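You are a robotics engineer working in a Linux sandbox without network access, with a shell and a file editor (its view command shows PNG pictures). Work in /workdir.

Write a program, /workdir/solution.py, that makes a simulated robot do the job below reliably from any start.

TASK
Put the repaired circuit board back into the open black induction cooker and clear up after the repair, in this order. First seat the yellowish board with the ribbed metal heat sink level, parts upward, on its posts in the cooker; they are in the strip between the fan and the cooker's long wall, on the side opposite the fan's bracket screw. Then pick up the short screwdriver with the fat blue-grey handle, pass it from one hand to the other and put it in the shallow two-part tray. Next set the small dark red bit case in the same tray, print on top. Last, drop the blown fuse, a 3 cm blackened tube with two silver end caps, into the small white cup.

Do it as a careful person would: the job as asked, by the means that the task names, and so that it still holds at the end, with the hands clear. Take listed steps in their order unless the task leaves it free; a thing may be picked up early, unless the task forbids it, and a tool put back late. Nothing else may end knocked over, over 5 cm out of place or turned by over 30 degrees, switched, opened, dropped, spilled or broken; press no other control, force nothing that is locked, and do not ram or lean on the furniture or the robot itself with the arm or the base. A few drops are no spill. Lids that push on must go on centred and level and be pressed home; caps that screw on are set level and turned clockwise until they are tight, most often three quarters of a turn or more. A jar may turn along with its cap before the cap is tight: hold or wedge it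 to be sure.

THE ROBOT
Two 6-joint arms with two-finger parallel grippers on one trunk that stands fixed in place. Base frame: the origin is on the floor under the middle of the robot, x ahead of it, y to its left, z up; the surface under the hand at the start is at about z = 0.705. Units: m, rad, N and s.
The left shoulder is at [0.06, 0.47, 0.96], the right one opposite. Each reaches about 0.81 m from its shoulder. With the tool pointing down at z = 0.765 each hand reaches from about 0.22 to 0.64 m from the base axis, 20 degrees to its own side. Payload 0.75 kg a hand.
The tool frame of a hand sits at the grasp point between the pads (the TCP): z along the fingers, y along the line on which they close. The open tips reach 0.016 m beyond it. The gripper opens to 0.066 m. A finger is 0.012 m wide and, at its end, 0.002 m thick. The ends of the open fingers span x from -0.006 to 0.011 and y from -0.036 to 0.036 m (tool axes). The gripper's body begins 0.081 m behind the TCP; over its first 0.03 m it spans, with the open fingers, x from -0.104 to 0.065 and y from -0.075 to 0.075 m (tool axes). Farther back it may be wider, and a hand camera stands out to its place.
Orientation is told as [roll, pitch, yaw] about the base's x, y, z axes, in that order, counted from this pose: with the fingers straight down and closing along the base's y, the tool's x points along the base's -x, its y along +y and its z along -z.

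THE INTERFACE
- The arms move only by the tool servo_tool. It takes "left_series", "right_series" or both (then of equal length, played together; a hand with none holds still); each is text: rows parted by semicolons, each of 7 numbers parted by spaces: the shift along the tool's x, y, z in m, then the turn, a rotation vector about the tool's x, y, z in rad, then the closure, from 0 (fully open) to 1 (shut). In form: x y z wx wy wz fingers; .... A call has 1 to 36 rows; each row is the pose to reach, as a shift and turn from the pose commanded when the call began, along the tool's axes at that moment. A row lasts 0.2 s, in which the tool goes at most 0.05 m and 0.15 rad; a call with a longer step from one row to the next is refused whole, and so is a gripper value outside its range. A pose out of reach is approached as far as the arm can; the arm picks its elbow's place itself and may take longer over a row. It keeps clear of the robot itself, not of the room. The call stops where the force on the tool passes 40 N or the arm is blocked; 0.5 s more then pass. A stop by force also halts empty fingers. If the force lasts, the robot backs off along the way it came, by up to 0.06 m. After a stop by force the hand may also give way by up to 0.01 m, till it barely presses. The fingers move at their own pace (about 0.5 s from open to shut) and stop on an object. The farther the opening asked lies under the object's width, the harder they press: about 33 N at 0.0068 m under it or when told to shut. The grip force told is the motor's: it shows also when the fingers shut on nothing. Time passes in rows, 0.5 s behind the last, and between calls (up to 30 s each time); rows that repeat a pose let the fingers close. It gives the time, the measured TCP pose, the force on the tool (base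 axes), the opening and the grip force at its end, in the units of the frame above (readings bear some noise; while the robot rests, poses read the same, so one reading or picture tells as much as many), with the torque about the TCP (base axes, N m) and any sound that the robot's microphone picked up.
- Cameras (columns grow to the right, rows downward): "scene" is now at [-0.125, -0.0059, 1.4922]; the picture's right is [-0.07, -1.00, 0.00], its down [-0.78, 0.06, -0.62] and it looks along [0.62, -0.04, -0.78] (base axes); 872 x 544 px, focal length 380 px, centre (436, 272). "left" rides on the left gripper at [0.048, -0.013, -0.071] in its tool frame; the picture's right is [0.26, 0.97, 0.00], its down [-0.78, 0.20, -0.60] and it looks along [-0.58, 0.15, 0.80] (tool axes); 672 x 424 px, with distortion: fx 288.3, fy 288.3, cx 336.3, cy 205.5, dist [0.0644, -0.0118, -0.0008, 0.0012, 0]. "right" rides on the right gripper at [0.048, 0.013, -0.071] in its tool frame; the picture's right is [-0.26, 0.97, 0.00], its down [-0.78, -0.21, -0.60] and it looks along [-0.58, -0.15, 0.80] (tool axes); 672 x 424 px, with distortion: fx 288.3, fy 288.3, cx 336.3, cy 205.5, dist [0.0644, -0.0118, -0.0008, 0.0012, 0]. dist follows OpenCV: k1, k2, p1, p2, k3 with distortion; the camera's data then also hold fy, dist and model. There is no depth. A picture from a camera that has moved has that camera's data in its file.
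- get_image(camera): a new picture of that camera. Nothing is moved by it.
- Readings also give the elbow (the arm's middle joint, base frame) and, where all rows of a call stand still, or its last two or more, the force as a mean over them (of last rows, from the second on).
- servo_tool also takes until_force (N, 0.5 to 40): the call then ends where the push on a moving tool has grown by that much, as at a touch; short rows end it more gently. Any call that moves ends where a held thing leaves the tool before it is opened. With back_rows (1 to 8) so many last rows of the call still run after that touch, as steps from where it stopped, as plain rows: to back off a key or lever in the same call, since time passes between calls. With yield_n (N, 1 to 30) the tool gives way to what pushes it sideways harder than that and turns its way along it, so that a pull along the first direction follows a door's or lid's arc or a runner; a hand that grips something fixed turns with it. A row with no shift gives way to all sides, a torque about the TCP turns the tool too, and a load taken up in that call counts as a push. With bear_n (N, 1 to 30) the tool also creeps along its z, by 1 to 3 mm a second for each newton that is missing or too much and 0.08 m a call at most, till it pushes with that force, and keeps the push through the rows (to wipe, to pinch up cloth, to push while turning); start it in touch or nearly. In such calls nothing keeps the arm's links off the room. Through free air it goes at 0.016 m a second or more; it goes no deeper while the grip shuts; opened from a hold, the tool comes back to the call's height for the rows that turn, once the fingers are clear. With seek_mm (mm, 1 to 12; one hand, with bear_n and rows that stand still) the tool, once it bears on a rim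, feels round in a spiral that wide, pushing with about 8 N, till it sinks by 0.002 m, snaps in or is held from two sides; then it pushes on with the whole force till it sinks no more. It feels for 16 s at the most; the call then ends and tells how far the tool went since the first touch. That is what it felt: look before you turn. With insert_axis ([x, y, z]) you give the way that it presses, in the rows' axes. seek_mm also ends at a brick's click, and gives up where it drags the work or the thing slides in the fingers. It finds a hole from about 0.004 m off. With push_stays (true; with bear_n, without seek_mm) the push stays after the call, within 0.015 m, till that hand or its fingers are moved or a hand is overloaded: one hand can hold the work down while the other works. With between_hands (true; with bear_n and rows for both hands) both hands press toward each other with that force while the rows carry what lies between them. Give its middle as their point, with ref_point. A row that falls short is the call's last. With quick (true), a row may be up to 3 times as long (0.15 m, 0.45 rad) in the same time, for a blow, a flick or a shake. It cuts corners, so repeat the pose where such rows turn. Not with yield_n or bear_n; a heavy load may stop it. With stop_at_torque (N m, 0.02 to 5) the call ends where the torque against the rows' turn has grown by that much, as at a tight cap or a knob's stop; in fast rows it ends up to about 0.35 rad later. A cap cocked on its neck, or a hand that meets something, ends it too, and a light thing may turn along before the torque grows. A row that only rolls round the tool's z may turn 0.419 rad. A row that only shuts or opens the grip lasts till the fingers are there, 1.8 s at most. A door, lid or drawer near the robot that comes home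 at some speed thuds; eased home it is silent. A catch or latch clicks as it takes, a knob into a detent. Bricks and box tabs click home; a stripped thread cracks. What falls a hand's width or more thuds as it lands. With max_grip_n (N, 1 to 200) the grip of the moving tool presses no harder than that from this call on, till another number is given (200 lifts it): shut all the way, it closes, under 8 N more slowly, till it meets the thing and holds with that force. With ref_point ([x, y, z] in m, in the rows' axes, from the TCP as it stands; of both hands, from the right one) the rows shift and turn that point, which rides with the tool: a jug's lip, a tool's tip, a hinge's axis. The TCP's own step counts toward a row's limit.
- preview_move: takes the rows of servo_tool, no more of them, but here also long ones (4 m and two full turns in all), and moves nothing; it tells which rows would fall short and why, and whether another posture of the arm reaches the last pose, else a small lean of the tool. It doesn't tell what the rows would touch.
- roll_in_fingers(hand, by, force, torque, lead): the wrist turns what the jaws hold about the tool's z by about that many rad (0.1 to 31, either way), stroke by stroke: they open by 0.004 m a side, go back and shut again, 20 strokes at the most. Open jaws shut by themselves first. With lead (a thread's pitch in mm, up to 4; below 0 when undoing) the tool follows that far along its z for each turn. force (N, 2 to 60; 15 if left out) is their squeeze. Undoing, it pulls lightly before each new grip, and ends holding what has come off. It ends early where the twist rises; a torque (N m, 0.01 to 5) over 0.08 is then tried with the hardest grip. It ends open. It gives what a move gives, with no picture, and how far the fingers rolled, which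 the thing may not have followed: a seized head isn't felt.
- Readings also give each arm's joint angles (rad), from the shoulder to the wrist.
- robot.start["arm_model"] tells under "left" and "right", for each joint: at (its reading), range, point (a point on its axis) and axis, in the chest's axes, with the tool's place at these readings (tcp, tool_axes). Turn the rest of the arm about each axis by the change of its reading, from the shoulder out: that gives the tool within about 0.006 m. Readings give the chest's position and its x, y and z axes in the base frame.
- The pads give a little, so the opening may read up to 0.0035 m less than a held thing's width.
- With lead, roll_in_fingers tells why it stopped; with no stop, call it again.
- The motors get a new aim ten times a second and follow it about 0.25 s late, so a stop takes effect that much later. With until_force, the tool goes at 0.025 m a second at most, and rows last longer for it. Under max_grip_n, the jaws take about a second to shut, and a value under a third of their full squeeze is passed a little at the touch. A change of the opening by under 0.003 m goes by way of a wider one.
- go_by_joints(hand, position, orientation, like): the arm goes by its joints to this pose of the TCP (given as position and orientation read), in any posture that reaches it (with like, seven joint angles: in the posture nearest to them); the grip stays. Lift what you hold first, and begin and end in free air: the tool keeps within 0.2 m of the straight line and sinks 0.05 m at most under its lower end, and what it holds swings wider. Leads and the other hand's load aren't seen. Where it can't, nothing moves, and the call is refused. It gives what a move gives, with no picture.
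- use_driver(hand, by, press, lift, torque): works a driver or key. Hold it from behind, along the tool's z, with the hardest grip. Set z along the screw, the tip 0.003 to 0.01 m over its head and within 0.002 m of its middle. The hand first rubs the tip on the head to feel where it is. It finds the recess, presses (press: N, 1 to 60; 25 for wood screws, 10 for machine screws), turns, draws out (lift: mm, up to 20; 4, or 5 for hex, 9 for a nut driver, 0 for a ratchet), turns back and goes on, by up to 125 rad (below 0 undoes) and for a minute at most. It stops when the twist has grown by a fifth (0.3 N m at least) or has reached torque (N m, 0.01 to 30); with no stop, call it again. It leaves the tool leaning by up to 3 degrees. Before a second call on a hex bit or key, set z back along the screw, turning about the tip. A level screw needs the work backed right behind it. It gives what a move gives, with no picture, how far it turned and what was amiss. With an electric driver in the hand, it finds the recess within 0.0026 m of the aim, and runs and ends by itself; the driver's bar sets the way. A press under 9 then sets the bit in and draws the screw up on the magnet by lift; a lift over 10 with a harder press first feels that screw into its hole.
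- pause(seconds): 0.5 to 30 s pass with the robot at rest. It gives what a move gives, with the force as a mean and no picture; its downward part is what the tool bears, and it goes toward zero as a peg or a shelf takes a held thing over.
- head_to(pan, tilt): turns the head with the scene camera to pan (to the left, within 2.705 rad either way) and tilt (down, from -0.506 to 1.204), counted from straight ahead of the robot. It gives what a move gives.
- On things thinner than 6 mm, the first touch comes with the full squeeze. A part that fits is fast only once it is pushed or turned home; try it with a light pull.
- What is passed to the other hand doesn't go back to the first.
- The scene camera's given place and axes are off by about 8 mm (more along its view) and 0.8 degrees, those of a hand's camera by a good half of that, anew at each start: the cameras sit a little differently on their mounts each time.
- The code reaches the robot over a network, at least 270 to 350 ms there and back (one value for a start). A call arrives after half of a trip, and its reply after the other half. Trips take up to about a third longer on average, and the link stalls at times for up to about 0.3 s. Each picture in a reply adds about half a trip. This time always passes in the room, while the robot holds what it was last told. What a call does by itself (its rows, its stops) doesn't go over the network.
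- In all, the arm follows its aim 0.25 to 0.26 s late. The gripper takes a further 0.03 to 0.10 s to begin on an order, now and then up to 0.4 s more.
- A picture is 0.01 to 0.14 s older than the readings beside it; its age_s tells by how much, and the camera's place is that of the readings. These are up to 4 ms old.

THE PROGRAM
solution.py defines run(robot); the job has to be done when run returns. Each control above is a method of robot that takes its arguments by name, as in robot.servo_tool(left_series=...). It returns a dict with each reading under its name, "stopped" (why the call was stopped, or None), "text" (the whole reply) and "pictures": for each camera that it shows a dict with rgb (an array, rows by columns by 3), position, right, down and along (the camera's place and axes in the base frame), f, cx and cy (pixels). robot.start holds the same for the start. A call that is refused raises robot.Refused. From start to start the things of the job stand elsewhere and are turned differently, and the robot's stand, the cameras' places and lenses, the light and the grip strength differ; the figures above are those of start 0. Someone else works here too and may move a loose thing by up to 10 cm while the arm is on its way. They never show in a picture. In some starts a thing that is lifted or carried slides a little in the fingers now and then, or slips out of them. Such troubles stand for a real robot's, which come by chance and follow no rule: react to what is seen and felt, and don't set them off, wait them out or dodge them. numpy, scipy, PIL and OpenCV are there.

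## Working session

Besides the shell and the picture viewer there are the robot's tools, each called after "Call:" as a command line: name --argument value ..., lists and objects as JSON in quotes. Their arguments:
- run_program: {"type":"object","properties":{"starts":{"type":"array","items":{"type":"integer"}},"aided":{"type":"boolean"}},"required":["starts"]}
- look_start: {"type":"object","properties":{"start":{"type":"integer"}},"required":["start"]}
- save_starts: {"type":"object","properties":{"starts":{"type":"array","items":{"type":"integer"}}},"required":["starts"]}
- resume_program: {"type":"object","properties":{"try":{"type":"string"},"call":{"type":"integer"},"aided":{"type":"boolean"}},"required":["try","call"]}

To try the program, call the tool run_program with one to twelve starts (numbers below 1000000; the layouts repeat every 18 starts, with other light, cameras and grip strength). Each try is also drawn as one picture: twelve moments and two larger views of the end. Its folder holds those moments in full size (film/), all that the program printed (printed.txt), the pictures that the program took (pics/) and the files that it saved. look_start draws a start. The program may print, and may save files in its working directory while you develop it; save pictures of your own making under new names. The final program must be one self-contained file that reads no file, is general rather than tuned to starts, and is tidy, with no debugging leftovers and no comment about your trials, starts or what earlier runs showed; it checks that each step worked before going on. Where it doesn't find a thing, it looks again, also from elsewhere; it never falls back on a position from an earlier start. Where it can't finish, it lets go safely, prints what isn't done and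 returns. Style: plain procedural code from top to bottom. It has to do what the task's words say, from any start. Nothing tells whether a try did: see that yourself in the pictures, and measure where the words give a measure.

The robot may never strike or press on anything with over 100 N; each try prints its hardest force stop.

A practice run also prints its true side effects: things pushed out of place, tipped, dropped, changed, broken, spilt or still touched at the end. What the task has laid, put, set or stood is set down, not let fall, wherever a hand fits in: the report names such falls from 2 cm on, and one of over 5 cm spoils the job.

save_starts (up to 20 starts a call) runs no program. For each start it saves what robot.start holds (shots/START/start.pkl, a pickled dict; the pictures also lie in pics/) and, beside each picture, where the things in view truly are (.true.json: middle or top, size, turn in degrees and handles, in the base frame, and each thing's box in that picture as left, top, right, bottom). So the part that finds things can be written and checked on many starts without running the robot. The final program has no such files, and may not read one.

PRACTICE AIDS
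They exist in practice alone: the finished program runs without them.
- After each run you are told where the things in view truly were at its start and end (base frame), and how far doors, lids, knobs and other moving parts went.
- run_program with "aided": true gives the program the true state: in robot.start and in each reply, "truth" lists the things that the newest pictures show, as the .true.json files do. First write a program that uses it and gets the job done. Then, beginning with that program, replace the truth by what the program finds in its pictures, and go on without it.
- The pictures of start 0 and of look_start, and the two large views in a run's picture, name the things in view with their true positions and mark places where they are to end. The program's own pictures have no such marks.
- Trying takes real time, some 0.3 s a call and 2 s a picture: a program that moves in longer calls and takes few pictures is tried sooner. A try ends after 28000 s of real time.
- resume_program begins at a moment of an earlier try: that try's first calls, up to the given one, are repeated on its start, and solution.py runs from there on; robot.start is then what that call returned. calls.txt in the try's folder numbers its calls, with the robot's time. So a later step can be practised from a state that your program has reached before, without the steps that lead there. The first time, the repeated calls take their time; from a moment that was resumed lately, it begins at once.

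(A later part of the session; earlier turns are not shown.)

Call:
run_program --starts '[181,182,184,186,188,189,192,194]' --aided true

```text
start 181: the program ran to its end; ended at 999 s after 318 calls; force stops 0; side effects: dark red bit case was let fall 4 cm into its place; picture: runs/017_start181/film.png
truly, at the start (base frame, m): cooker circuit board middle [0.446, 0.021, 0.756], turned -116.0 degrees; cooker's board posts top [0.491, 0.065, 0.715], turned -88.0 degrees; stubby screwdriver middle [0.372, 0.268, 0.717], turned -90.0 degrees; sorting tray middle [0.509, -0.167, 0.716], turned 93.0 degrees; dark red bit case middle [0.379, -0.203, 0.713], turned -87.0 degrees; blackened fuse middle [0.38, 0.189, 0.716], turned -90.0 degrees; parts washing cup middle [0.593, 0.222, 0.73], turned 4.0 degrees; lamp shade middle [0.605, -0.192, 1.047], turned to -0.0 degrees (shut -25.0, open 25.0); induction cooker base middle [0.398, 0.134, 0.725], turned -88.0 degrees; digital multimeter dial middle [0.453, 0.367, 0.743], turned to -0.0 degrees (shut 0.0, open 135.0); red meter probe middle [0.319, 0.355, 0.71], turned 176.0 degrees; stiff wire offcut middle [0.316, 0.425, 0.755], turned -5.0 degrees; red meter lead middle [0.439, 0.432, 0.77]; digital multimeter middle [0.469, 0.383, 0.743], turned 6.0 degrees; black meter probe middle [0.324, 0.363, 0.71], turned 174.0 degrees; stiff wire offcut middle [0.329, 0.429, 0.757], turned 53.0 degrees
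truly, at the end (base frame, m): cooker circuit board middle [0.49, 0.067, 0.728], turned -89.0 degrees; cooker's board posts top [0.492, 0.065, 0.715], turned -88.0 degrees; stubby screwdriver middle [0.522, -0.202, 0.72], turned 43.0 degrees; sorting tray middle [0.507, -0.164, 0.718], turned 93.0 degrees; dark red bit case middle [0.44, -0.149, 0.713], turned -87.0 degrees; blackened fuse middle [0.589, 0.223, 0.712], turned 177.0 degrees; parts washing cup middle [0.593, 0.222, 0.73], turned 4.0 degrees; cooker mains cord middle [0.292, 0.42, 0.752]; stiff wire offcut middle [0.316, 0.425, 0.755], turned -5.0 degrees; stiff wire offcut middle [0.329, 0.429, 0.757], turned 53.0 degrees; relay middle [0.312, 0.415, 0.74], turned -103.0 degrees; stiff wire offcut middle [0.307, 0.448, 0.753], turned -9.0 degrees; stiff wire offcut middle [0.311, 0.443, 0.747], turned 128.0 degrees; bridge rectifier middle [0.281, 0.439, 0.734], turned -119.0 degrees; turntable motor middle [0.326, 0.465, 0.757], turned -81.0 degrees; capacitor middle [0.342, 0.415, 0.737], turned 105.0 degrees
truly, parts that move: lamp shade turns from -25 (shut) to 25 (open) degrees: -0 at the start, -0 to -0 on the way, -0 at the end; digital multimeter dial turns from 0 (shut) to 135 (open) degrees: -0 at the start, -0 to -0 on the way, -0 at the end; cooker fan rotor turns from 0 (shut) to 360 (open) degrees: -0 at the start, -0 to -0 on the way, -0 at the end; torch switch slides from 0 (shut) to 5 (open) mm: 0 at the start, 0 to 0 on the way, 0 at the end; clamp meter jaw lever turns from 0 (shut) to 24 (open) degrees: -0 at the start, -0 to -0 on the way, -0 at the end; lamp switch slides from 0 (shut) to 8 (open) mm: 8 at the start, 8 to 8 on the way, 8 at the end; small fan rotor turns from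 0 (shut) to 360 (open) degrees: 0 at the start, 0 to 0 on the way, 0 at the end
NOT DONE setting the bit case in the tray

start 182: the program ran to its end; ended at 1048 s after 343 calls; force stops 2, the hardest at 40 N; side effects: none; picture: runs/017_start182/film.png
truly, at the start (base frame, m): cooker circuit board middle [0.496, -0.029, 0.756], turned -116.0 degrees; stubby screwdriver middle [0.421, 0.218, 0.717], turned -90.0 degrees; sorting tray middle [0.519, -0.234, 0.716], turned 2.0 degrees; dark red bit case middle [0.329, -0.165, 0.713], turned 8.0 degrees; blackened fuse middle [0.43, 0.139, 0.716], turned -90.0 degrees; parts washing cup middle [0.64, 0.19, 0.73], turned -90.0 degrees; red-tipped tester probe middle [0.388, -0.123, 0.716], turned 3.0 degrees; black-tipped tester probe middle [0.386, -0.11, 0.716], turned 3.0 degrees; flat steel bar middle [0.362, -0.122, 0.708], turned -178.0 degrees; lamp shade middle [0.655, -0.242, 1.047], turned to -0.0 degrees (shut -25.0, open 25.0); fan bracket screw middle [0.367, 0.023, 0.729], turned -88.0 degrees; red tester lead middle [0.477, -0.311, 0.733]; black tester lead middle [0.461, -0.323, 0.731]; cooker fan rotor middle [0.431, 0.016, 0.718], turned to -0.0 degrees (shut 0.0, open 360.0); fan motor middle [0.339, -0.319, 0.726], turned -70.0 degrees; round steel tube middle [0.493, -0.344, 0.716], turned -2.0 degrees
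truly, at the end (base frame, m): cooker circuit board middle [0.541, 0.018, 0.728], turned -89.0 degrees; cooker's board posts top [0.541, 0.018, 0.715], turned -89.0 degrees; stubby screwdriver middle [0.557, -0.222, 0.717], turned 122.0 degrees; sorting tray middle [0.52, -0.231, 0.716], turned 3.0 degrees; dark red bit case middle [0.484, -0.223, 0.716], turned 3.0 degrees; parts washing cup middle [0.64, 0.19, 0.73], turned -90.0 degrees; cooker mains cord middle [0.342, 0.375, 0.752]; stiff wire offcut middle [0.366, 0.375, 0.755], turned -5.0 degrees; stiff wire offcut middle [0.357, 0.399, 0.753], turned -9.0 degrees; stiff wire offcut middle [0.379, 0.379, 0.757], turned 53.0 degrees; stiff wire offcut middle [0.361, 0.393, 0.747], turned 128.0 degrees; bridge rectifier middle [0.33, 0.389, 0.734], turned -119.0 degrees; relay middle [0.362, 0.365, 0.74], turned -103.0 degrees; turntable motor middle [0.376, 0.415, 0.757], turned -81.0 degrees; fan motor middle [0.339, -0.319, 0.726], turned -70.0 degrees; red biscuit tin middle [0.363, 0.393, 0.737], turned -90.0 degrees
truly, parts that move: lamp shade turns from -25 (shut) to 25 (open) degrees: -0 at the start, -0 to -0 on the way, -0 at the end; cooker fan rotor turns from 0 (shut) to 360 (open) degrees: -0 at the start, -18.6 to 0.3 on the way, -18.6 at the end; digital multimeter dial turns from 0 (shut) to 135 (open) degrees: -0 at the start, -0 to -0 on the way, -0 at the end; torch switch slides from 0 (shut) to 5 (open) mm: 0 at the start, 0 to 0 on the way, 0 at the end; lamp switch slides from 0 (shut) to 8 (open) mm: 8 at the start, 8 to 8 on the way, 8 at the end; small fan rotor turns from 0 (shut) to 360 (open) degrees: 0 at the start, 0 to 0 on the way, 0 at the end; needle multimeter dial turns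 from 0 (shut) to 80 (open) degrees: 0 at the start, 0 to 0 on the way, 0 at the end

start 184: the program ran to its end; ended at 648 s after 235 calls; force stops 0; side effects: none; picture: runs/017_start184/film.png
truly, at the start (base frame, m): cooker circuit board middle [0.496, -0.029, 0.756], turned -116.0 degrees; cooker's board posts top [0.541, 0.015, 0.715], turned -88.0 degrees; stubby screwdriver middle [0.422, 0.218, 0.717], turned -90.0 degrees; sorting tray middle [0.606, -0.195, 0.716], turned -3.0 degrees; dark red bit case middle [0.452, -0.253, 0.713], turned 25.0 degrees; blackened fuse middle [0.43, 0.139, 0.716], turned -90.0 degrees; parts washing cup middle [0.64, 0.19, 0.73], turned -90.0 degrees; fan bracket screw middle [0.367, 0.023, 0.729], turned -88.0 degrees; lamp shade middle [0.655, -0.242, 1.047], turned to -0.0 degrees (shut -25.0, open 25.0); induction cooker base middle [0.448, 0.084, 0.725], turned -88.0 degrees; cooker fan rotor middle [0.431, 0.016, 0.718], turned to -0.0 degrees (shut 0.0, open 360.0); red-tipped tester probe middle [0.388, -0.123, 0.716], turned 3.0 degrees; fan motor middle [0.339, -0.32, 0.726], turned -70.0 degrees; black-tipped tester probe middle [0.386, -0.11, 0.716], turned 3.0 degrees; flat steel bar middle [0.362, -0.122, 0.708], turned -178.0 degrees; black tester lead middle [0.461, -0.323, 0.731]
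truly, at the end (base frame, m): cooker circuit board middle [0.541, 0.016, 0.728], turned -88.0 degrees; cooker's board posts top [0.541, 0.015, 0.715], turned -88.0 degrees; stubby screwdriver middle [0.659, -0.202, 0.717], turned -73.0 degrees; sorting tray middle [0.607, -0.195, 0.716], turned -2.0 degrees; dark red bit case middle [0.573, -0.19, 0.716], turned -2.0 degrees; blackened fuse middle [0.638, 0.189, 0.712], turned -21.0 degrees; parts washing cup middle [0.64, 0.19, 0.73], turned -90.0 degrees; cooker mains cord middle [0.342, 0.37, 0.752]; stiff wire offcut middle [0.366, 0.375, 0.755], turned -5.0 degrees; stiff wire offcut middle [0.357, 0.398, 0.753], turned -9.0 degrees; bridge rectifier middle [0.331, 0.389, 0.734], turned -119.0 degrees; stiff wire offcut middle [0.379, 0.379, 0.757], turned 53.0 degrees; stiff wire offcut middle [0.361, 0.393, 0.747], turned 128.0 degrees; relay middle [0.362, 0.365, 0.74], turned -103.0 degrees; turntable motor middle [0.376, 0.415, 0.757], turned -81.0 degrees; fan motor middle [0.339, -0.32, 0.726], turned -70.0 degrees
truly, parts that move: lamp shade turns from -25 (shut) to 25 (open) degrees: -0 at the start, -0 to -0 on the way, -0 at the end; cooker fan rotor turns from 0 (shut) to 360 (open) degrees: -0 at the start, -0 to -0 on the way, -0 at the end; digital multimeter dial turns from 0 (shut) to 135 (open) degrees: -0 at the start, -0 to -0 on the way, -0 at the end; torch switch slides from 0 (shut) to 5 (open) mm: 0 at the start, 0 to 0 on the way, 0 at the end; lamp switch slides from 0 (shut) to 8 (open) mm: 8 at the start, 8 to 8 on the way, 8 at the end; small fan rotor turns from 0 (shut) to 360 (open) degrees: 0 at the start, 0 to 0 on the way, 0 at the end

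start 186: the program ran to its end; ended at 1104 s after 353 calls; force stops 3, the hardest at 40 N; side effects: none; picture: runs/017_start186/film.png
truly, at the start (base frame, m): cooker circuit board middle [0.546, -0.079, 0.756], turned -116.0 degrees; cooker's board posts top [0.591, -0.035, 0.715], turned -88.0 degrees; stubby screwdriver middle [0.472, 0.168, 0.717], turned -90.0 degrees; sorting tray middle [0.55, -0.28, 0.716], turned -90.0 degrees; dark red bit case middle [0.432, -0.235, 0.713], turned 64.0 degrees; blackened fuse middle [0.48, 0.089, 0.716], turned -90.0 degrees; parts washing cup middle [0.69, 0.14, 0.73], turned -90.0 degrees; lamp shade middle [0.705, -0.292, 1.047], turned to -0.0 degrees (shut -25.0, open 25.0); fan motor middle [0.389, -0.37, 0.726], turned -70.0 degrees; red-tipped tester probe middle [0.438, -0.173, 0.716], turned 3.0 degrees; black tester lead middle [0.511, -0.373, 0.732]; red tester lead middle [0.526, -0.362, 0.732]; black-tipped tester probe middle [0.436, -0.16, 0.716], turned 3.0 degrees; flat steel bar middle [0.412, -0.172, 0.708], turned -178.0 degrees; round steel tube middle [0.543, -0.394, 0.716], turned -2.0 degrees; cooker mains cord middle [0.392, 0.32, 0.752]
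truly, at the end (base frame, m): cooker circuit board middle [0.598, -0.05, 0.733], turned -94.0 degrees; cooker's board posts top [0.6, -0.047, 0.719], turned -91.0 degrees; stubby screwdriver middle [0.439, -0.099, 0.722], turned -70.0 degrees; sorting tray middle [0.55, -0.28, 0.716], turned -90.0 degrees; dark red bit case middle [0.542, -0.241, 0.716], turned -39.0 degrees; blackened fuse middle [0.681, 0.139, 0.712], turned 105.0 degrees; parts washing cup middle [0.69, 0.14, 0.73], turned -90.0 degrees; cooker mains cord middle [0.4, 0.322, 0.752]; stiff wire offcut middle [0.407, 0.348, 0.753], turned -9.0 degrees; stiff wire offcut middle [0.416, 0.325, 0.755], turned -5.0 degrees; stiff wire offcut middle [0.411, 0.343, 0.747], turned 128.0 degrees; turntable motor middle [0.426, 0.365, 0.757], turned -81.0 degrees; stiff wire offcut middle [0.429, 0.329, 0.757], turned 53.0 degrees; relay middle [0.412, 0.315, 0.74], turned -103.0 degrees; fan motor middle [0.389, -0.37, 0.726], turned -70.0 degrees; red biscuit tin middle [0.413, 0.343, 0.737], turned -90.0 degrees
truly, parts that move: lamp shade turns from -25 (shut) to 25 (open) degrees: -0 at the start, -0 to -0 on the way, -0 at the end; cooker fan rotor turns from 0 (shut) to 360 (open) degrees: -0 at the start, -74.3 to 20.1 on the way, 6.9 at the end; digital multimeter dial turns from 0 (shut) to 135 (open) degrees: -0 at the start, -0 to -0 on the way, -0 at the end; torch switch slides from 0 (shut) to 5 (open) mm: 0 at the start, 0 to 0 on the way, 0 at the end; needle multimeter dial turns from 0 (shut) to 80 (open) degrees: 0 at the start, 0 to 0 on the way, 0 at the end; small fan rotor turns from 0 (shut) to 360 (open) degrees: 0 at the start, 0 to 0 on the way, 0 at the end
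NOT DONE passing the screwdriver into the tray

start 188: the program ran to its end; ended at 909 s after 250 calls; force stops 0; side effects: stubby on the floor; picture: runs/017_start188/film.png
truly, at the start (base frame, m): cooker circuit board middle [0.546, 0.021, 0.756], turned -116.0 degrees; cooker's board posts top [0.591, 0.065, 0.715], turned -88.0 degrees; stubby screwdriver middle [0.471, 0.268, 0.717], turned -90.0 degrees; sorting tray middle [0.573, -0.144, 0.716], turned 88.0 degrees; dark red bit case middle [0.428, -0.133, 0.713], turned 18.0 degrees; blackened fuse middle [0.48, 0.189, 0.716], turned -90.0 degrees; parts washing cup middle [0.69, 0.24, 0.73], turned -90.0 degrees; fan bracket screw middle [0.417, 0.073, 0.729], turned -88.0 degrees; red-tipped tester probe middle [0.438, -0.073, 0.716], turned 3.0 degrees; black-tipped tester probe middle [0.436, -0.06, 0.716], turned 3.0 degrees; flat steel bar middle [0.412, -0.072, 0.708], turned -178.0 degrees; cooker fan rotor middle [0.481, 0.066, 0.718], turned to -0.0 degrees (shut 0.0, open 360.0); induction cooker base middle [0.498, 0.134, 0.725], turned -88.0 degrees; fan motor middle [0.389, -0.269, 0.726], turned -70.0 degrees; lamp shade middle [0.705, -0.192, 1.047], turned to -0.0 degrees (shut -25.0, open 25.0); red meter probe middle [0.419, 0.355, 0.71], turned 176.0 degrees
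truly, at the end (base frame, m): cooker circuit board middle [0.591, 0.064, 0.728], turned -88.0 degrees; cooker's board posts top [0.591, 0.065, 0.715], turned -88.0 degrees; sorting tray middle [0.573, -0.144, 0.716], turned 88.0 degrees; dark red bit case middle [0.569, -0.181, 0.716], turned -2.0 degrees; blackened fuse middle [0.685, 0.245, 0.712], turned 7.0 degrees; parts washing cup middle [0.688, 0.24, 0.73], turned -92.0 degrees; cooker mains cord middle [0.392, 0.42, 0.752]; stiff wire offcut middle [0.416, 0.425, 0.755], turned -5.0 degrees; stiff wire offcut middle [0.407, 0.449, 0.753], turned -9.0 degrees; relay middle [0.412, 0.415, 0.74], turned -103.0 degrees; stiff wire offcut middle [0.411, 0.443, 0.747], turned 128.0 degrees; fan motor middle [0.389, -0.269, 0.726], turned -70.0 degrees; stiff wire offcut middle [0.429, 0.429, 0.757], turned 53.0 degrees; turntable motor middle [0.426, 0.465, 0.757], turned -81.0 degrees; red biscuit tin middle [0.413, 0.443, 0.737], turned -90.0 degrees; red meter probe middle [0.419, 0.355, 0.71], turned 176.0 degrees
truly, parts that move: cooker fan rotor turns from 0 (shut) to 360 (open) degrees: -0 at the start, -0 to -0 on the way, 0 at the end; lamp shade turns from -25 (shut) to 25 (open) degrees: -0 at the start, -0 to -0 on the way, -0 at the end; digital multimeter dial turns from 0 (shut) to 135 (open) degrees: -0 at the start, -0 to -0 on the way, -0 at the end; torch switch slides from 0 (shut) to 5 (open) mm: 0 at the start, 0 to 0 on the way, 0 at the end; clamp meter jaw lever turns from 0 (shut) to 24 (open) degrees: -0 at the start, -0 to -0 on the way, -0 at the end; needle multimeter dial turns from 0 (shut) to 80 (open) degrees: 0 at the start, 0 to 0 on the way, 0 at the end; small fan rotor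 turns from 0 (shut) to 360 (open) degrees: 0 at the start, 0 to 0 on the way, 0 at the end; lamp switch slides from 0 (shut) to 8 (open) mm: 8 at the start, 8 to 8 on the way, 8 at the end
NOT DONE passing the screwdriver into the tray

start 189: the program ran to its end; ended at 534 s after 185 calls; force stops 0; side effects: none; picture: runs/017_start189/film.png
truly, at the start (base frame, m): cooker circuit board middle [0.496, -0.079, 0.756], turned -116.0 degrees; stubby screwdriver middle [0.422, 0.168, 0.717], turned -90.0 degrees; sorting tray middle [0.478, -0.289, 0.716], turned -180.0 degrees; dark red bit case middle [0.355, -0.216, 0.713], turned 176.0 degrees; blackened fuse middle [0.43, 0.089, 0.716], turned -90.0 degrees; parts washing cup middle [0.64, 0.129, 0.73], turned -93.0 degrees; lamp shade middle [0.655, -0.292, 1.047], turned to -0.0 degrees (shut -25.0, open 25.0); red tester lead middle [0.476, -0.362, 0.734]; black tester lead middle [0.461, -0.373, 0.731]; round steel tube middle [0.493, -0.394, 0.716], turned -2.0 degrees; wooden mallet middle [0.596, -0.51, 0.742], turned -99.0 degrees; fan bracket screw middle [0.367, -0.027, 0.729], turned -88.0 degrees; fan motor middle [0.339, -0.37, 0.726], turned -70.0 degrees; induction cooker base middle [0.448, 0.034, 0.725], turned -88.0 degrees; cooker fan rotor middle [0.431, -0.034, 0.718], turned to -0.0 degrees (shut 0.0, open 360.0); red-tipped tester probe middle [0.388, -0.173, 0.716], turned 3.0 degrees
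truly, at the end (base frame, m): cooker circuit board middle [0.541, -0.036, 0.728], turned -88.0 degrees; cooker's board posts top [0.541, -0.035, 0.715], turned -88.0 degrees; stubby screwdriver middle [0.528, -0.297, 0.717], turned -59.0 degrees; sorting tray middle [0.479, -0.289, 0.716], turned -179.0 degrees; dark red bit case middle [0.445, -0.284, 0.716], turned -179.0 degrees; blackened fuse middle [0.639, 0.127, 0.712], turned -104.0 degrees; parts washing cup middle [0.638, 0.129, 0.73], turned -94.0 degrees; cooker mains cord middle [0.342, 0.32, 0.752]; stiff wire offcut middle [0.357, 0.348, 0.753], turned -9.0 degrees; stiff wire offcut middle [0.366, 0.325, 0.755], turned -5.0 degrees; stiff wire offcut middle [0.361, 0.343, 0.747], turned 128.0 degrees; bridge rectifier middle [0.331, 0.339, 0.734], turned -119.0 degrees; turntable motor middle [0.376, 0.365, 0.757], turned -81.0 degrees; stiff wire offcut middle [0.379, 0.329, 0.757], turned 53.0 degrees; ceramic terminal middle [0.35, 0.373, 0.737], turned 143.0 degrees; relay middle [0.362, 0.315, 0.74], turned -103.0 degrees
truly, parts that move: lamp shade turns from -25 (shut) to 25 (open) degrees: -0 at the start, -0 to -0 on the way, -0 at the end; cooker fan rotor turns from 0 (shut) to 360 (open) degrees: -0 at the start, -0 to -0 on the way, 0 at the end; lamp switch slides from 0 (shut) to 8 (open) mm: 8 at the start, 8 to 8 on the way, 8 at the end; digital multimeter dial turns from 0 (shut) to 135 (open) degrees: -0 at the start, -0 to -0 on the way, -0 at the end; torch switch slides from 0 (shut) to 5 (open) mm: 0 at the start, 0 to 0 on the way, 0 at the end; small fan rotor turns from 0 (shut) to 360 (open) degrees: 0 at the start, 0 to 0 on the way, 0 at the end

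start 192: the program ran to its end; ended at 845 s after 309 calls; force stops 0; side effects: none; picture: runs/017_start192/film.png
truly, at the start (base frame, m): cooker circuit board middle [0.496, -0.029, 0.756], turned -116.0 degrees; stubby screwdriver middle [0.421, 0.218, 0.717], turned -90.0 degrees; sorting tray middle [0.551, -0.209, 0.716], turned -2.0 degrees; dark red bit case middle [0.394, -0.218, 0.713], turned -138.0 degrees; blackened fuse middle [0.43, 0.139, 0.716], turned -90.0 degrees; parts washing cup middle [0.64, 0.19, 0.73], turned -90.0 degrees; red-tipped tester probe middle [0.388, -0.123, 0.716], turned 3.0 degrees; black-tipped tester probe middle [0.386, -0.11, 0.716], turned 3.0 degrees; flat steel bar middle [0.362, -0.122, 0.708], turned -178.0 degrees; fan bracket screw middle [0.367, 0.023, 0.729], turned -88.0 degrees; fan motor middle [0.339, -0.319, 0.726], turned -70.0 degrees; induction cooker base middle [0.448, 0.084, 0.725], turned -88.0 degrees; cooker fan rotor middle [0.431, 0.016, 0.718], turned to -0.0 degrees (shut 0.0, open 360.0); lamp shade middle [0.655, -0.242, 1.047], turned to -0.0 degrees (shut -25.0, open 25.0); black tester lead middle [0.461, -0.323, 0.731]; red tester lead middle [0.477, -0.312, 0.729]
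truly, at the end (base frame, m): cooker circuit board middle [0.525, 0.018, 0.728], turned -88.0 degrees; cooker's board posts top [0.523, 0.018, 0.715], turned -88.0 degrees; stubby screwdriver middle [0.59, -0.208, 0.717], turned -110.0 degrees; sorting tray middle [0.551, -0.209, 0.716], turned -2.0 degrees; dark red bit case middle [0.519, -0.203, 0.716], turned 178.0 degrees; blackened fuse middle [0.64, 0.187, 0.712], turned -7.0 degrees; parts washing cup middle [0.64, 0.19, 0.73], turned -90.0 degrees; cooker mains cord middle [0.337, 0.373, 0.752]; stiff wire offcut middle [0.366, 0.375, 0.755], turned -5.0 degrees; stiff wire offcut middle [0.357, 0.399, 0.753], turned -9.0 degrees; stiff wire offcut middle [0.379, 0.379, 0.757], turned 53.0 degrees; stiff wire offcut middle [0.361, 0.393, 0.747], turned 128.0 degrees; relay middle [0.362, 0.365, 0.74], turned -103.0 degrees; turntable motor middle [0.376, 0.415, 0.757], turned -81.0 degrees; fan motor middle [0.339, -0.319, 0.726], turned -70.0 degrees; red biscuit tin middle [0.363, 0.393, 0.737], turned -90.0 degrees
truly, parts that move: cooker fan rotor turns from 0 (shut) to 360 (open) degrees: -0 at the start, -0.2 to 0.5 on the way, 0.5 at the end; lamp shade turns from -25 (shut) to 25 (open) degrees: -0 at the start, -0 to -0 on the way, -0 at the end; digital multimeter dial turns from 0 (shut) to 135 (open) degrees: -0 at the start, -0 to -0 on the way, -0 at the end; torch switch slides from 0 (shut) to 5 (open) mm: 0 at the start, 0 to 0 on the way, 0 at the end; lamp switch slides from 0 (shut) to 8 (open) mm: 8 at the start, 8 to 8 on the way, 8 at the end; small fan rotor turns from 0 (shut) to 360 (open) degrees: 0 at the start, 0 to 0 on the way, 0 at the end; needle multimeter dial turns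 from 0 (shut) to 80 (open) degrees: 0 at the start, 0 to 0 on the way, 0 at the end; clamp meter jaw lever turns from 0 (shut) to 24 (open) degrees: -0 at the start, -0 to -0 on the way, -0 at the end

start 194: the program ran to its end; ended at 684 s after 227 calls; force stops 1, the hardest at 40 N; side effects: none; picture: runs/017_start194/film.png
truly, at the start (base frame, m): cooker circuit board middle [0.446, -0.029, 0.756], turned -116.0 degrees; stubby screwdriver middle [0.371, 0.218, 0.717], turned -90.0 degrees; sorting tray middle [0.48, -0.205, 0.716], turned 87.0 degrees; dark red bit case middle [0.318, -0.2, 0.713], turned -21.0 degrees; blackened fuse middle [0.38, 0.139, 0.716], turned -90.0 degrees; parts washing cup middle [0.591, 0.16, 0.73], turned 85.0 degrees; lamp shade middle [0.605, -0.242, 1.047], turned to -0.0 degrees (shut -25.0, open 25.0); red-tipped tester probe middle [0.338, -0.123, 0.716], turned 3.0 degrees; black-tipped tester probe middle [0.336, -0.11, 0.716], turned 3.0 degrees; flat steel bar middle [0.312, -0.122, 0.708], turned -178.0 degrees; fan bracket screw middle [0.317, 0.023, 0.729], turned -88.0 degrees; induction cooker base middle [0.398, 0.084, 0.725], turned -88.0 degrees; cooker fan rotor middle [0.381, 0.016, 0.718], turned to -0.0 degrees (shut 0.0, open 360.0); fan motor middle [0.289, -0.319, 0.726], turned -70.0 degrees; red tester lead middle [0.426, -0.312, 0.734]; black tester lead middle [0.411, -0.323, 0.731]
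truly, at the end (base frame, m): cooker circuit board middle [0.493, 0.016, 0.728], turned -88.0 degrees; cooker's board posts top [0.491, 0.015, 0.715], turned -88.0 degrees; stubby screwdriver middle [0.493, -0.158, 0.717], turned 28.0 degrees; sorting tray middle [0.482, -0.203, 0.716], turned 86.0 degrees; dark red bit case middle [0.466, -0.241, 0.725], turned -25.0 degrees; blackened fuse middle [0.592, 0.161, 0.712], turned 1.0 degrees; parts washing cup middle [0.591, 0.16, 0.73], turned 85.0 degrees; cooker mains cord middle [0.292, 0.37, 0.752]; stiff wire offcut middle [0.316, 0.375, 0.755], turned -5.0 degrees; stiff wire offcut middle [0.329, 0.379, 0.757], turned 53.0 degrees; stiff wire offcut middle [0.307, 0.399, 0.753], turned -9.0 degrees; stiff wire offcut middle [0.311, 0.393, 0.747], turned 128.0 degrees; turntable motor middle [0.326, 0.415, 0.757], turned -81.0 degrees; relay middle [0.312, 0.365, 0.74], turned -103.0 degrees; bridge rectifier middle [0.28, 0.389, 0.734], turned -119.0 degrees; capacitor middle [0.342, 0.365, 0.737], turned 105.0 degrees
truly, parts that move: lamp shade turns from -25 (shut) to 25 (open) degrees: -0 at the start, -0 to -0 on the way, -0 at the end; cooker fan rotor turns from 0 (shut) to 360 (open) degrees: -0 at the start, -0 to -0 on the way, -0 at the end; digital multimeter dial turns from 0 (shut) to 135 (open) degrees: -0 at the start, -0 to -0 on the way, -0 at the end; torch switch slides from 0 (shut) to 5 (open) mm: 0 at the start, 0 to 0 on the way, 0 at the end; clamp meter jaw lever turns from 0 (shut) to 24 (open) degrees: -0 at the start, -0 to -0 on the way, -0 at the end; small fan rotor turns from 0 (shut) to 360 (open) degrees: 0 at the start, 0 to 0 on the way, 0 at the end; clamp meter dial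 turns from 0 (shut) to 120 (open) degrees: 0 at the start, 0 to 0 on the way, 0 at the end
```

```bash
cd /workdir; python dev/rep.py 017 | grep -v '^ *$' | grep -v 'film capacitor' | cut -c1-400
```

```text
### 181 L1 NOT DONE setting the bit case in the tray | 
   !faults {'boa': 27, 'scrl': 23, 'scrr': 18, 'bit': 9} {'tray': [-23.0, -16.0]}
   | | bo:74 c62 Hl26.8 
   !SLIP ('board', '') v22 [0.485 0.063 0.716]
   !stop: v22 still held [-0.89  1.04  0.93  0.2   0.99 -0.99]
   bo:80 | tr:79 sc:55 c49 Hl17.3 
   !SLIP ('screwdriver', 'left') v29 [0.364 0.243 0.765]
   !A setback in passing the screwdriver into the tray: the screwdriver slipped out of the left hand.
   !MOVED stubby screwdriver v28-29 [ 0.   -0.06  0.  ] yaw 1 tilt 3
   !MOVED blackened fuse v28-29 [ 0.001 -0.001  0.   ] yaw -11 tilt 15
   tr:81 sc:56 sc+:44 c63 Hl16.8 Hr19.9 
   !FAKE tray v34
   !SLIP ('screwdriver', 'right') v34 [ 0.397 -0.174  0.753]
   !A setback in passing the screwdriver into the tray: the screwdriver slipped out of the right hand.
   !MOVED stubby screwdriver v33-34 [ 0.026 -0.343 -0.003] yaw 102 tilt 45
   !MOVED blackened fuse v33-34 [ 0.041 -0.042 -0.004] yaw -70 tilt 45
   sc:84 tr:78 c83 Hr19.0 c54 sc:62 | bi:72 tr:76 c53 Hr29.2 
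   !SLIP ('bit case', '') v47 [ 0.434 -0.153  0.769]
   !A setback in setting the bit case in the tray: the bit case slipped out of the right hand.
   !MOVED dark red bit case v46-47 [0.061 0.051 0.   ] yaw 0 tilt 0
   bi:64 tr:62 c51 Hr31.5 
   !MOVED stubby screwdriver v51-52 [0.05  0.039 0.049] yaw 0 tilt 90
   !MOVED sorting tray v51-52 [0.048 0.039 0.049] yaw 0 tilt 0
   c7FAIL@52 
   !MOVED stubby screwdriver v52-53 [-0.119  0.187  0.137] yaw 111 tilt 91
   !MOVED sorting tray v52-53 [-0.135  0.142  0.137] yaw -250 tilt 5
   !MOVED stubby screwdriver v53-54 [-0.045 -0.038 -0.049] yaw -327 tilt 79
   !MOVED sorting tray v53-54 [-0.032 -0.047 -0.044] yaw 33 tilt 11
   !MOVED stubby screwdriver v54-55 [-0.019  0.098  0.034] yaw 344 tilt 89
   !MOVED sorting tray v54-55 [-0.026  0.101  0.03 ] yaw -16 tilt 2
   !MOVED stubby screwdriver v55-56 [ 0.01  -0.036 -0.011] yaw -18 tilt 80
   !MOVED sorting tray v55-56 [ 0.005 -0.029 -0.006] yaw -17 tilt 13
   !MOVED stubby screwdriver v56-57 [ 0.059 -0.058 -0.04 ] yaw 0 tilt 77
   !MOVED sorting tray v56-57 [ 0.058 -0.058 -0.041] yaw -3 tilt 14
   !MOVED stubby screwdriver v57-58 [-0.003  0.021  0.06 ] yaw 0 tilt 90
   !MOVED sorting tray v57-58 [-0.002  0.021  0.056] yaw 3 tilt 5
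   !MOVED stubby screwdriver v58-59 [-0.184  0.105 -0.034] yaw -308 tilt 84
   !MOVED sorting tray v58-59 [-0.163  0.092 -0.033] yaw 51 tilt 7
   !MOVED stubby screwdriver v59-60 [-0.064  0.026 -0.013] yaw 17 tilt 86
   !MOVED sorting tray v59-60 [-0.056  0.027 -0.015] yaw 17 tilt 7
   !MOVED stubby screwdriver v60-61 [0.044 0.005 0.061] yaw -32 tilt 94
   !MOVED sorting tray v60-61 [0.029 0.006 0.061] yaw -31 tilt 11
   !MOVED stubby screwdriver v61-62 [ 0.06   0.006 -0.011] yaw -2 tilt 94
   !MOVED sorting tray v61-62 [ 0.059  0.006 -0.013] yaw -3 tilt 4
   !MOVED stubby screwdriver v62-63 [-0.182  0.035 -0.03 ] yaw 17 tilt 90
   !MOVED sorting tray v62-63 [-0.174  0.033 -0.028] yaw 17 tilt 4
   !MOVED stubby screwdriver v63-64 [ 0.074 -0.01  -0.003] yaw 15 tilt 93
   !MOVED sorting tray v63-64 [ 0.083 -0.008 -0.007] yaw 17 tilt 12
   !MOVED stubby screwdriver v64-65 [ 0.155 -0.104 -0.004] yaw 284 tilt 74
   !MOVED sorting tray v64-65 [ 0.109 -0.101  0.014] yaw -68 tilt 17
   !MOVED stubby screwdriver v65-66 [ 0.069 -0.034  0.021] yaw 17 tilt 86
   !MOVED sorting tray v65-66 [ 0.076 -0.044  0.011] yaw 17 tilt 5
   !MOVED stubby screwdriver v66-67 [-0.077  0.056 -0.011] yaw -309 tilt 86
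   !MOVED sorting tray v66-67 [-0.038  0.044 -0.014] yaw 50 tilt 9
   !MOVED stubby screwdriver v67-68 [ 0.056 -0.068 -0.009] yaw 315 tilt 74
   !MOVED sorting tray v67-68 [ 0.023 -0.058  0.004] yaw -44 tilt 17
   !MOVED stubby screwdriver v68-69 [ 0.05   0.003 -0.009] yaw 0 tilt 78
   !MOVED sorting tray v68-69 [ 0.048  0.002 -0.013] yaw -2 tilt 12
   !MOVED stubby screwdriver v69-70 [-0.105  0.012  0.032] yaw 17 tilt 83
   !MOVED sorting tray v69-70 [-0.092  0.005  0.03 ] yaw 20 tilt 11
   !MOVED stubby screwdriver v70-71 [-0.026 -0.014 -0.02 ] yaw -17 tilt 74
   !MOVED sorting tray v70-71 [-0.037 -0.007 -0.014] yaw -18 tilt 17
   !MOVED stubby screwdriver v71-72 [ 0.024 -0.123  0.002] yaw 17 tilt 75
   !MOVED sorting tray v71-72 [ 0.035 -0.129  0.002] yaw 17 tilt 17
   !MOVED stubby screwdriver v72-73 [0.057 0.111 0.005] yaw -17 tilt 74
   !MOVED sorting tray v72-73 [0.045 0.118 0.005] yaw -17 tilt 17
   !MOVED stubby screwdriver v73-74 [-0.14   0.098 -0.021] yaw -326 tilt 80
   !MOVED sorting tray v73-74 [-0.116  0.087 -0.029] yaw 32 tilt 10
   !MOVED stubby screwdriver v74-75 [-0.053  0.023  0.021] yaw 17 tilt 88
   !MOVED sorting tray v74-75 [-0.038  0.025  0.016] yaw 19 tilt 3
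   !MOVED stubby screwdriver v75-76 [-0.008 -0.022  0.002] yaw -16 tilt 82
   !MOVED sorting tray v75-76 [-0.02  -0.024  0.008] yaw -16 tilt 10
   !MOVED stubby screwdriver v76-77 [ 0.062  0.01  -0.02 ] yaw -1 tilt 80
   !MOVED sorting tray v76-77 [ 0.059  0.01  -0.02 ] yaw -2 tilt 10
   !MOVED stubby screwdriver v77-78 [-0.164  0.014 -0.007] yaw 27 tilt 87
   !MOVED sorting tray v77-78 [-0.146  0.021 -0.013] yaw 16 tilt 6
   !MOVED stubby screwdriver v78-79 [ 0.086 -0.017  0.003] yaw 20 tilt 83
   !MOVED sorting tray v78-79 [ 0.096 -0.009  0.004] yaw 16 tilt 11
   !MOVED stubby screwdriver v79-80 [ 0.074 -0.079  0.02 ] yaw 294 tilt 80
   !MOVED sorting tray v79-80 [ 0.032 -0.083  0.027] yaw -65 tilt 14
   !MOVED stubby screwdriver v80-81 [ 0.104 -0.037  0.006] yaw -343 tilt 80
   !MOVED sorting tray v80-81 [ 0.115 -0.041  0.006] yaw 17 tilt 13
   !MOVED stubby screwdriver v81-82 [-0.009  0.07  -0.034] yaw 34 tilt 85
   !MOVED sorting tray v81-82 [ 0.014  0.073 -0.042] yaw 34 tilt 11
   !Not done: setting the bit case in the tray, because the tray was not found.
   | | 
   !MOVED stubby screwdriver v82-83 [ 0.171 -0.287 -0.124] yaw 176 tilt 90
   !MOVED sorting tray v82-83 [ 0.139 -0.212 -0.126] yaw 176 tilt 1
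   cu:51 fu:76 c59 Hl4.3 
   c54 
   cu:54 in |  t999
### 182 L2 
   !faults {'boa': 23, 'scrl': 35, 'scrr': 17, 'bit': 17} {'screwdriver': [67.0, -4.0], 'fuse': [80.0, -58.0], 'cup': [56.0, 28.0]}
   | | bo:72 c54 Hr26.8 (feel@18 0.55: -0.3 -3.3 -0.8|-4.1) 
   !SLIP ('board', '') v19 [0.535 0.01  0.756]
   !A setback in seating the board: the board slipped out of the right hand.
   bo:68 c69 Hr26.7 bo:72 | tr:59 sc:46 
   !FAKE screwdriver v32
   !confirm screwdriver v32 -0.01 [69.0 -3.8 -0.5 -1 t3] -> [69.0 -3.8 -0.5 -1 t3] FAILED
   !A setback in passing the screwdriver into the tray: the screwdriver is no longer where it was.
   tr:69 sc:46 c45 Hl17.0 
   !SLIP ('screwdriver', 'left') v38 [0.356 0.025 0.813]
   !A setback in passing the screwdriver into the tray: the screwdriver slipped out of the left hand.
   !MOVED stubby screwdriver v37-38 [ 0.001 -0.273  0.   ] yaw 77 tilt 3
   tr:60 sc:32 sc:43 c44 
   !stop: v48 stopped in row 7 (left hand): the force on the tool passed its limit at 40 N (the readings are from after the  [-0.97  1.02  1.04  0.05  0.6
   Hl27.6 
   !A setback in passing the screwdriver into the tray: the left hand missed the screwdriver.
   !MOVED stubby screwdriver v47-48 [ 0.    -0.005  0.002] yaw 5 tilt 31
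   !MOVED red-tipped tester probe v47-48 [ 0.    -0.008  0.   ] yaw -1 tilt 1
   !MOVED black-tipped tester probe v47-48 [ 0.    -0.009  0.   ] yaw -3 tilt 1
   !MOVED flat steel bar v47-48 [ 0.    -0.009  0.   ] yaw 0 tilt 0
   tr:71 sc:48 c43 Hl16.5 Hr19.3 
   !MOVED cooker circuit board v52-53 [-0.001  0.004  0.   ] yaw -1 tilt 0
   (held@53 4.7 -4.6 -1.3) 
   !MOVED fan bracket screw v52-53 [-0.002  0.005  0.   ] yaw -1 tilt 0
   !MOVED induction cooker base v52-53 [-0.001  0.004  0.   ] yaw -1 tilt 0
   !MOVED cooker fan rotor v52-53 [-0.001  0.005  0.   ] yaw 0 tilt None
   c53 
   !SLIP ('screwdriver', 'right') v54 [ 0.546 -0.245  0.762]
   !A setback in passing the screwdriver into the tray: the screwdriver slipped out of the right hand.
   sc:64 tr:63 c62 Hr20.4 c55 sc:68 sc+:46 | bi:55 tr:56 c54 Hr29.3 c55 
   !SLIP ('bit case', '') v68 [ 0.474 -0.23   0.727]
   !stop: v68 still held [ 0.54  0.72  1.63 -0.03  0.63  0.55]
   bi:60 | cu:50 
   !FAKE cup v72
   fu:70 
   !FAKE fuse v74
   c6FAIL@74 
   !A setback in dropping the fuse into the cup: the fuse is no longer where it was.
   cu:56 empty empty empty fu:64 c62 Hl5.4 c52 cu:48 in |  t1047
### 184 L4 
   !faults {'bit': 16} {}
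   | | bo:70 c61 Hr26.2 bo:75 | tr:79 sc:59 c56 Hl17.2 Hr19.1 (held@29 0.3 0.7 5.4) c65 sc:38 sc:40 sc:48 | bi:67 tr:72 c61 Hr29.7 
   !SLIP ('bit case', '') v41 [ 0.512 -0.195  0.771]
   !A setback in setting the bit case in the tray: the bit case slipped out of the right hand.
   !MOVED dark red bit case v40-41 [0.045 0.059 0.   ] yaw -89 tilt 0
   bi:63 tr:61 c64 Hr28.9 c58 bi:45 | cu:64 fu:61 c57 Hl5.1 c61 cu:64 in |  t648
### 186 L6 NOT DONE passing the screwdriver into the tray | 
   !faults {'scrr': 8, 'fus': 19} {'screwdriver': [-56.0, 15.0], 'fuse': [13.0, -64.0]}
   | | bo:76 c64 Hr26.5 bo:78 | tr:76 sc:56 
   !FAKE screwdriver v28
   c1FAIL@28 
   !A setback in passing the screwdriver into the tray: the screwdriver is no longer where it was.
   tr:74 sc:19 sc:59 c59 Hl17.2 Hr19.2 
   !SLIP ('screwdriver', 'right') v36 [ 0.404 -0.048  0.806]
   !A setback in passing the screwdriver into the tray: the screwdriver slipped out of the right hand.
   !MOVED stubby screwdriver v35-36 [-0.043 -0.254  0.001] yaw 25 tilt 149
   sc:66 tr:75 c59 Hr4.9 
   !A setback in passing the screwdriver into the tray: the right hand missed the screwdriver.
   !MOVED cooker circuit board v40-41 [0.004 0.003 0.   ] yaw 0 tilt 0
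   !MOVED stubby screwdriver v40-41 [ 0.007 -0.001  0.   ] yaw -2 tilt 161
   !MOVED blackened fuse v40-41 [ 0.004  0.    -0.001] yaw 2 tilt 14
   !MOVED fan bracket screw v40-41 [0.006 0.004 0.   ] yaw 0 tilt 0
   !MOVED cooker fan rotor v40-41 [0.006 0.004 0.   ] yaw 0 tilt None
   !MOVED induction cooker base v40-41 [0.006 0.004 0.   ] yaw 0 tilt 0
   sc:69 tr:74 c56 Hr16.8 
   !A setback in passing the screwdriver into the tray: the screwdriver slipped out of the right hand.
   !MOVED cooker circuit board v45-46 [0.007 0.002 0.   ] yaw -3 tilt 0
   !MOVED stubby screwdriver v45-46 [ 0.005  0.002 -0.001] yaw -2 tilt 172
   !MOVED fan bracket screw v45-46 [0.006 0.003 0.   ] yaw 0 tilt 0
   !MOVED cooker fan rotor v45-46 [0.006 0.003 0.   ] yaw 0 tilt None
   !MOVED induction cooker base v45-46 [0.006 0.004 0.   ] yaw 0 tilt 0
   sc:64 sc+:46 tr:76 
   !MOVED orange torch v23-50 [0.006 0.    0.   ] yaw 7 tilt 2
   c59 Hr21.9 
   !stop: v51 stopped in row 2 (right hand): the force on the tool passed its limit at 40 N (the readings are from after the [ 0.81  0.94  1.1   0.06  1.1
   !A setback in passing the screwdriver into the tray: the screwdriver slipped out of the right hand.
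   !MOVED cooker circuit board v50-51 [-0.01  -0.015  0.005] yaw -2 tilt 1
   !MOVED stubby screwdriver v50-51 [-0.007 -0.012  0.005] yaw 0 tilt 178
   !MOVED blackened fuse v50-51 [-0.005 -0.013  0.002] yaw -3 tilt 10
   !MOVED fan bracket screw v50-51 [-0.009 -0.007  0.004] yaw -3 tilt 1
   !MOVED black-tipped tester probe v50-51 [ 0.    -0.004  0.   ] yaw -4 tilt 1
   !MOVED cooker fan rotor v50-51 [-0.009 -0.01   0.004] yaw 0 tilt None
   !MOVED induction cooker base v50-51 [-0.006 -0.011  0.003] yaw -3 tilt 1
   sc:66 sc+:43 tr:75 c54 Hr20.9 
   !A setback in passing the screwdriver into the tray: the screwdriver slipped out of the right hand.
   !MOVED cooker circuit board v55-56 [0.006 0.003 0.   ] yaw 0 tilt 1
   !MOVED stubby screwdriver v55-56 [0.006 0.004 0.   ] yaw 0 tilt 178
   !MOVED blackened fuse v55-56 [0.003 0.002 0.   ] yaw 2 tilt 10
   !MOVED fan bracket screw v55-56 [0.007 0.002 0.   ] yaw 1 tilt 1
   !MOVED cooker fan rotor v55-56 [0.007 0.002 0.   ] yaw 0 tilt None
   !MOVED induction cooker base v55-56 [0.006 0.003 0.   ] yaw 1 tilt 1
   sc:63 tr:74 c60 Hr21.6 
   !stop: v61 stopped in row 2 (right hand): the force on the tool passed its limit at 40 N (the readings are from after the [ 0.8   0.91  1.13  0.05  1.1
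   !A setback in passing the screwdriver into the tray: the screwdriver slipped out of the right hand.
   !MOVED cooker circuit board v60-61 [-0.008 -0.01   0.   ] yaw -1 tilt 1
   !MOVED stubby screwdriver v60-61 [-0.005 -0.01   0.   ] yaw 1 tilt 178
   !MOVED blackened fuse v60-61 [-0.004 -0.01   0.   ] yaw -1 tilt 9
   !MOVED fan bracket screw v60-61 [-0.006 -0.006  0.   ] yaw -1 tilt 1
   !MOVED cooker fan rotor v60-61 [-0.006 -0.007  0.   ] yaw 0 tilt None
   !MOVED induction cooker base v60-61 [-0.004 -0.008  0.   ] yaw -2 tilt 1
   sc:58 tr:75 c55 Hr21.1 
   !A setback in passing the screwdriver into the tray: the screwdriver slipped out of the right hand.
   !Not done: passing the screwdriver into the tray, because the screwdriver slipped out of the right hand.
   | | 
   !MOVED cooker circuit board v65-66 [0.008 0.001 0.   ] yaw 0 tilt 1
   !MOVED stubby screwdriver v65-66 [0.004 0.004 0.   ] yaw -2 tilt 178
   !MOVED blackened fuse v65-66 [ 0.004 -0.001  0.   ] yaw 0 tilt 9
   !MOVED fan bracket screw v65-66 [0.006 0.    0.   ] yaw 0 tilt 1
   !MOVED cooker fan rotor v65-66 [0.006 0.001 0.   ] yaw 0 tilt None
   bi:82 tr:75 c68 Hr28.9 c56 bi:74 | cu:25 cu:30 cu:51 
   !MOVED induction cooker base v65-80 [0.005 0.001 0.   ] yaw 1 tilt 1
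   fu:75 
   !FAKE fuse v82
   c9FAIL@82 
   !A setback in dropping the fuse into the cup: the fuse is no longer where it was.
   cu:43 empty empty empty fu:65 fu+:42 c65 Hl4.8 c35 
   !SLIP ('fuse', '') v90 [0.683 0.144 0.78 ]
   !A setback in dropping the fuse into the cup: the fuse slipped out of the left hand.
   cu:44 empty empty in |  t1103
### 188 L8 NOT DONE passing the screwdriver into the tray | 
   !faults {'scrl': 36, 'scrr': 20, 'bit': 13} {}
   | | bo:71 c58 Hl26.5 (held@18 -2.2 0.3 4.0) (feel@18 0.61: -0.1 4.5 -0.9|-0.0) bo:73 | tr:82 sc:57 c52 Hl17.4 
   !SLIP ('screwdriver', 'left') v29 [0.365 0.027 0.816]
   !SOUND t312 heard: thud
   !A setback in passing the screwdriver into the tray: the screwdriver slipped out of the left hand.
   !MOVED stubby screwdriver v28-29 [-0.233 -0.463 -0.708] yaw 69 tilt 90
   tr:74 sc:26 sc:31 sc:22 sc:18 sc:20 sc:24 sc:23 sc:20 sc:25 sc:27 
   !Not done: passing the screwdriver into the tray, because the screwdriver was not found.
   | | bi:73 tr:76 c67 Hr29.0 c41 
   !SLIP ('bit case', '') v71 [ 0.569 -0.18   0.744]
   !A setback in setting the bit case in the tray: the bit case slipped out of the right hand.
   bi:67 | cu:54 fu:60 c59 Hl5.1 c48 cu:56 in |  t908
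### 189 L9 
   !faults {'boa': 31, 'scrr': 26} {}
   | | bo:67 c59 Hr26.7 
   !SLIP ('board', '') v20 [ 0.541 -0.037  0.736]
   !A setback in seating the board: the board slipped out of the right hand.
   bo:76 | tr:68 sc:56 c53 Hl17.4 Hr19.5 c65 
   !SLIP ('screwdriver', 'right') v28 [ 0.523 -0.293  0.724]
   !stop: v28 still held [0.39 0.75 1.59 0.06 0.66 1.34]
   sc:39 sc+:57 | bi:70 tr:61 c69 Hr29.1 c52 bi:53 | cu:53 fu:70 c57 Hl5.0 c52 cu:54 empty in |  t533
### 192 L12 
   !faults {'boa': 27, 'scrl': 30, 'fus': 24} {'cup': [15.0, 17.0]}
   | | bo:74 c62 Hr26.6 
   !SLIP ('board', '') v20 [0.541 0.017 0.749]
   !A setback in seating the board: the board slipped out of the right hand.
   bo:77 c70 Hr26.6 bo:75 | tr:78 sc:54 c53 Hl17.3 
   !SLIP ('screwdriver', 'left') v34 [0.344 0.063 0.8  ]
   !A setback in passing the screwdriver into the tray: the screwdriver slipped out of the left hand.
   !MOVED stubby screwdriver v33-34 [-0.08  -0.237  0.01 ] yaw 2 tilt 45
   tr:82 sc:42 sc:23 c45 Hl17.8 Hr20.3 
   !MOVED cooker circuit board v40-41 [-0.008  0.001  0.   ] yaw -1 tilt 0
   (held@41 4.4 2.4 4.8) 
   !MOVED fan bracket screw v40-41 [-0.009  0.005  0.   ] yaw -2 tilt 0
   !MOVED induction cooker base v40-41 [-0.007  0.003  0.   ] yaw -2 tilt 0
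   !MOVED cooker fan rotor v40-41 [-0.01   0.004  0.   ] yaw 0 tilt None
   c52 sc:68 | 
   !MOVED blackened fuse v39-45 [-0.005  0.002  0.   ] yaw -2 tilt 15
   bi:77 tr:75 c70 Hr28.9 c62 bi:72 | cu:55 
   !FAKE cup v54
   fu:68 c62 Hl5.1 c11FAIL@57 
   !SLIP ('fuse', '') v58 [0.519 0.136 0.87 ]
   !SOUND t739 heard: thud
   !A setback in dropping the fuse into the cup: the fuse slipped out of the left hand.
   cu:65 empty empty empty fu:51 c52 Hl5.0 
   !MOVED cooker circuit board v63-64 [-0.009  0.003  0.   ] yaw 1 tilt 0
   (held@64 3.9 1.1 -4.9) c57 cu:61 in |  t844
### 194 L14 
   !faults {'scrr': 24, 'bit': 11} {'screwdriver': [31.0, -29.0], 'fuse': [26.0, 27.0]}
   | | bo:72 c64 Hr26.7 bo:74 | tr:70 sc:58 
   !FAKE screwdriver v28
   c0FAIL@28 
   !A setback in passing the screwdriver into the tray: the screwdriver is no longer where it was.
   tr:78 sc:55 c54 Hl17.0 Hr19.5 c65 
   !SLIP ('screwdriver', 'right') v35 [ 0.487 -0.168  0.731]
   !stop: v35 still held [ 0.69  0.77  1.51 -0.24  0.77  0.38]
   !stop: v35 stopped in row 5 (right hand): the force on the tool passed its limit at 40 N (the readings are from after the [ 0.7   0.78  1.5  -0.25  0.7
   !MOVED sorting tray v34-35 [0.003 0.002 0.   ] yaw -1 tilt 0
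   sc:74 | bi:68 tr:74 c75 Hr29.3 
   !SLIP ('bit case', '') v42 [ 0.454 -0.242  0.765]
   !A setback in setting the bit case in the tray: the bit case slipped out of the right hand.
   !MOVED dark red bit case v41-42 [ 0.148 -0.041  0.012] yaw -4 tilt 19
   bi:44 tr:61 c23FAIL@46 
   !A setback in setting the bit case in the tray: the bit case is no longer where it was.
   bi:50 | cu:56 fu:70 
   !FAKE fuse v53
   c1FAIL@53 
   !A setback in dropping the fuse into the cup: the fuse is no longer where it was.
   cu:56 empty empty empty fu:66 c55 Hl4.9 c60 cu:58 in |  t683
```

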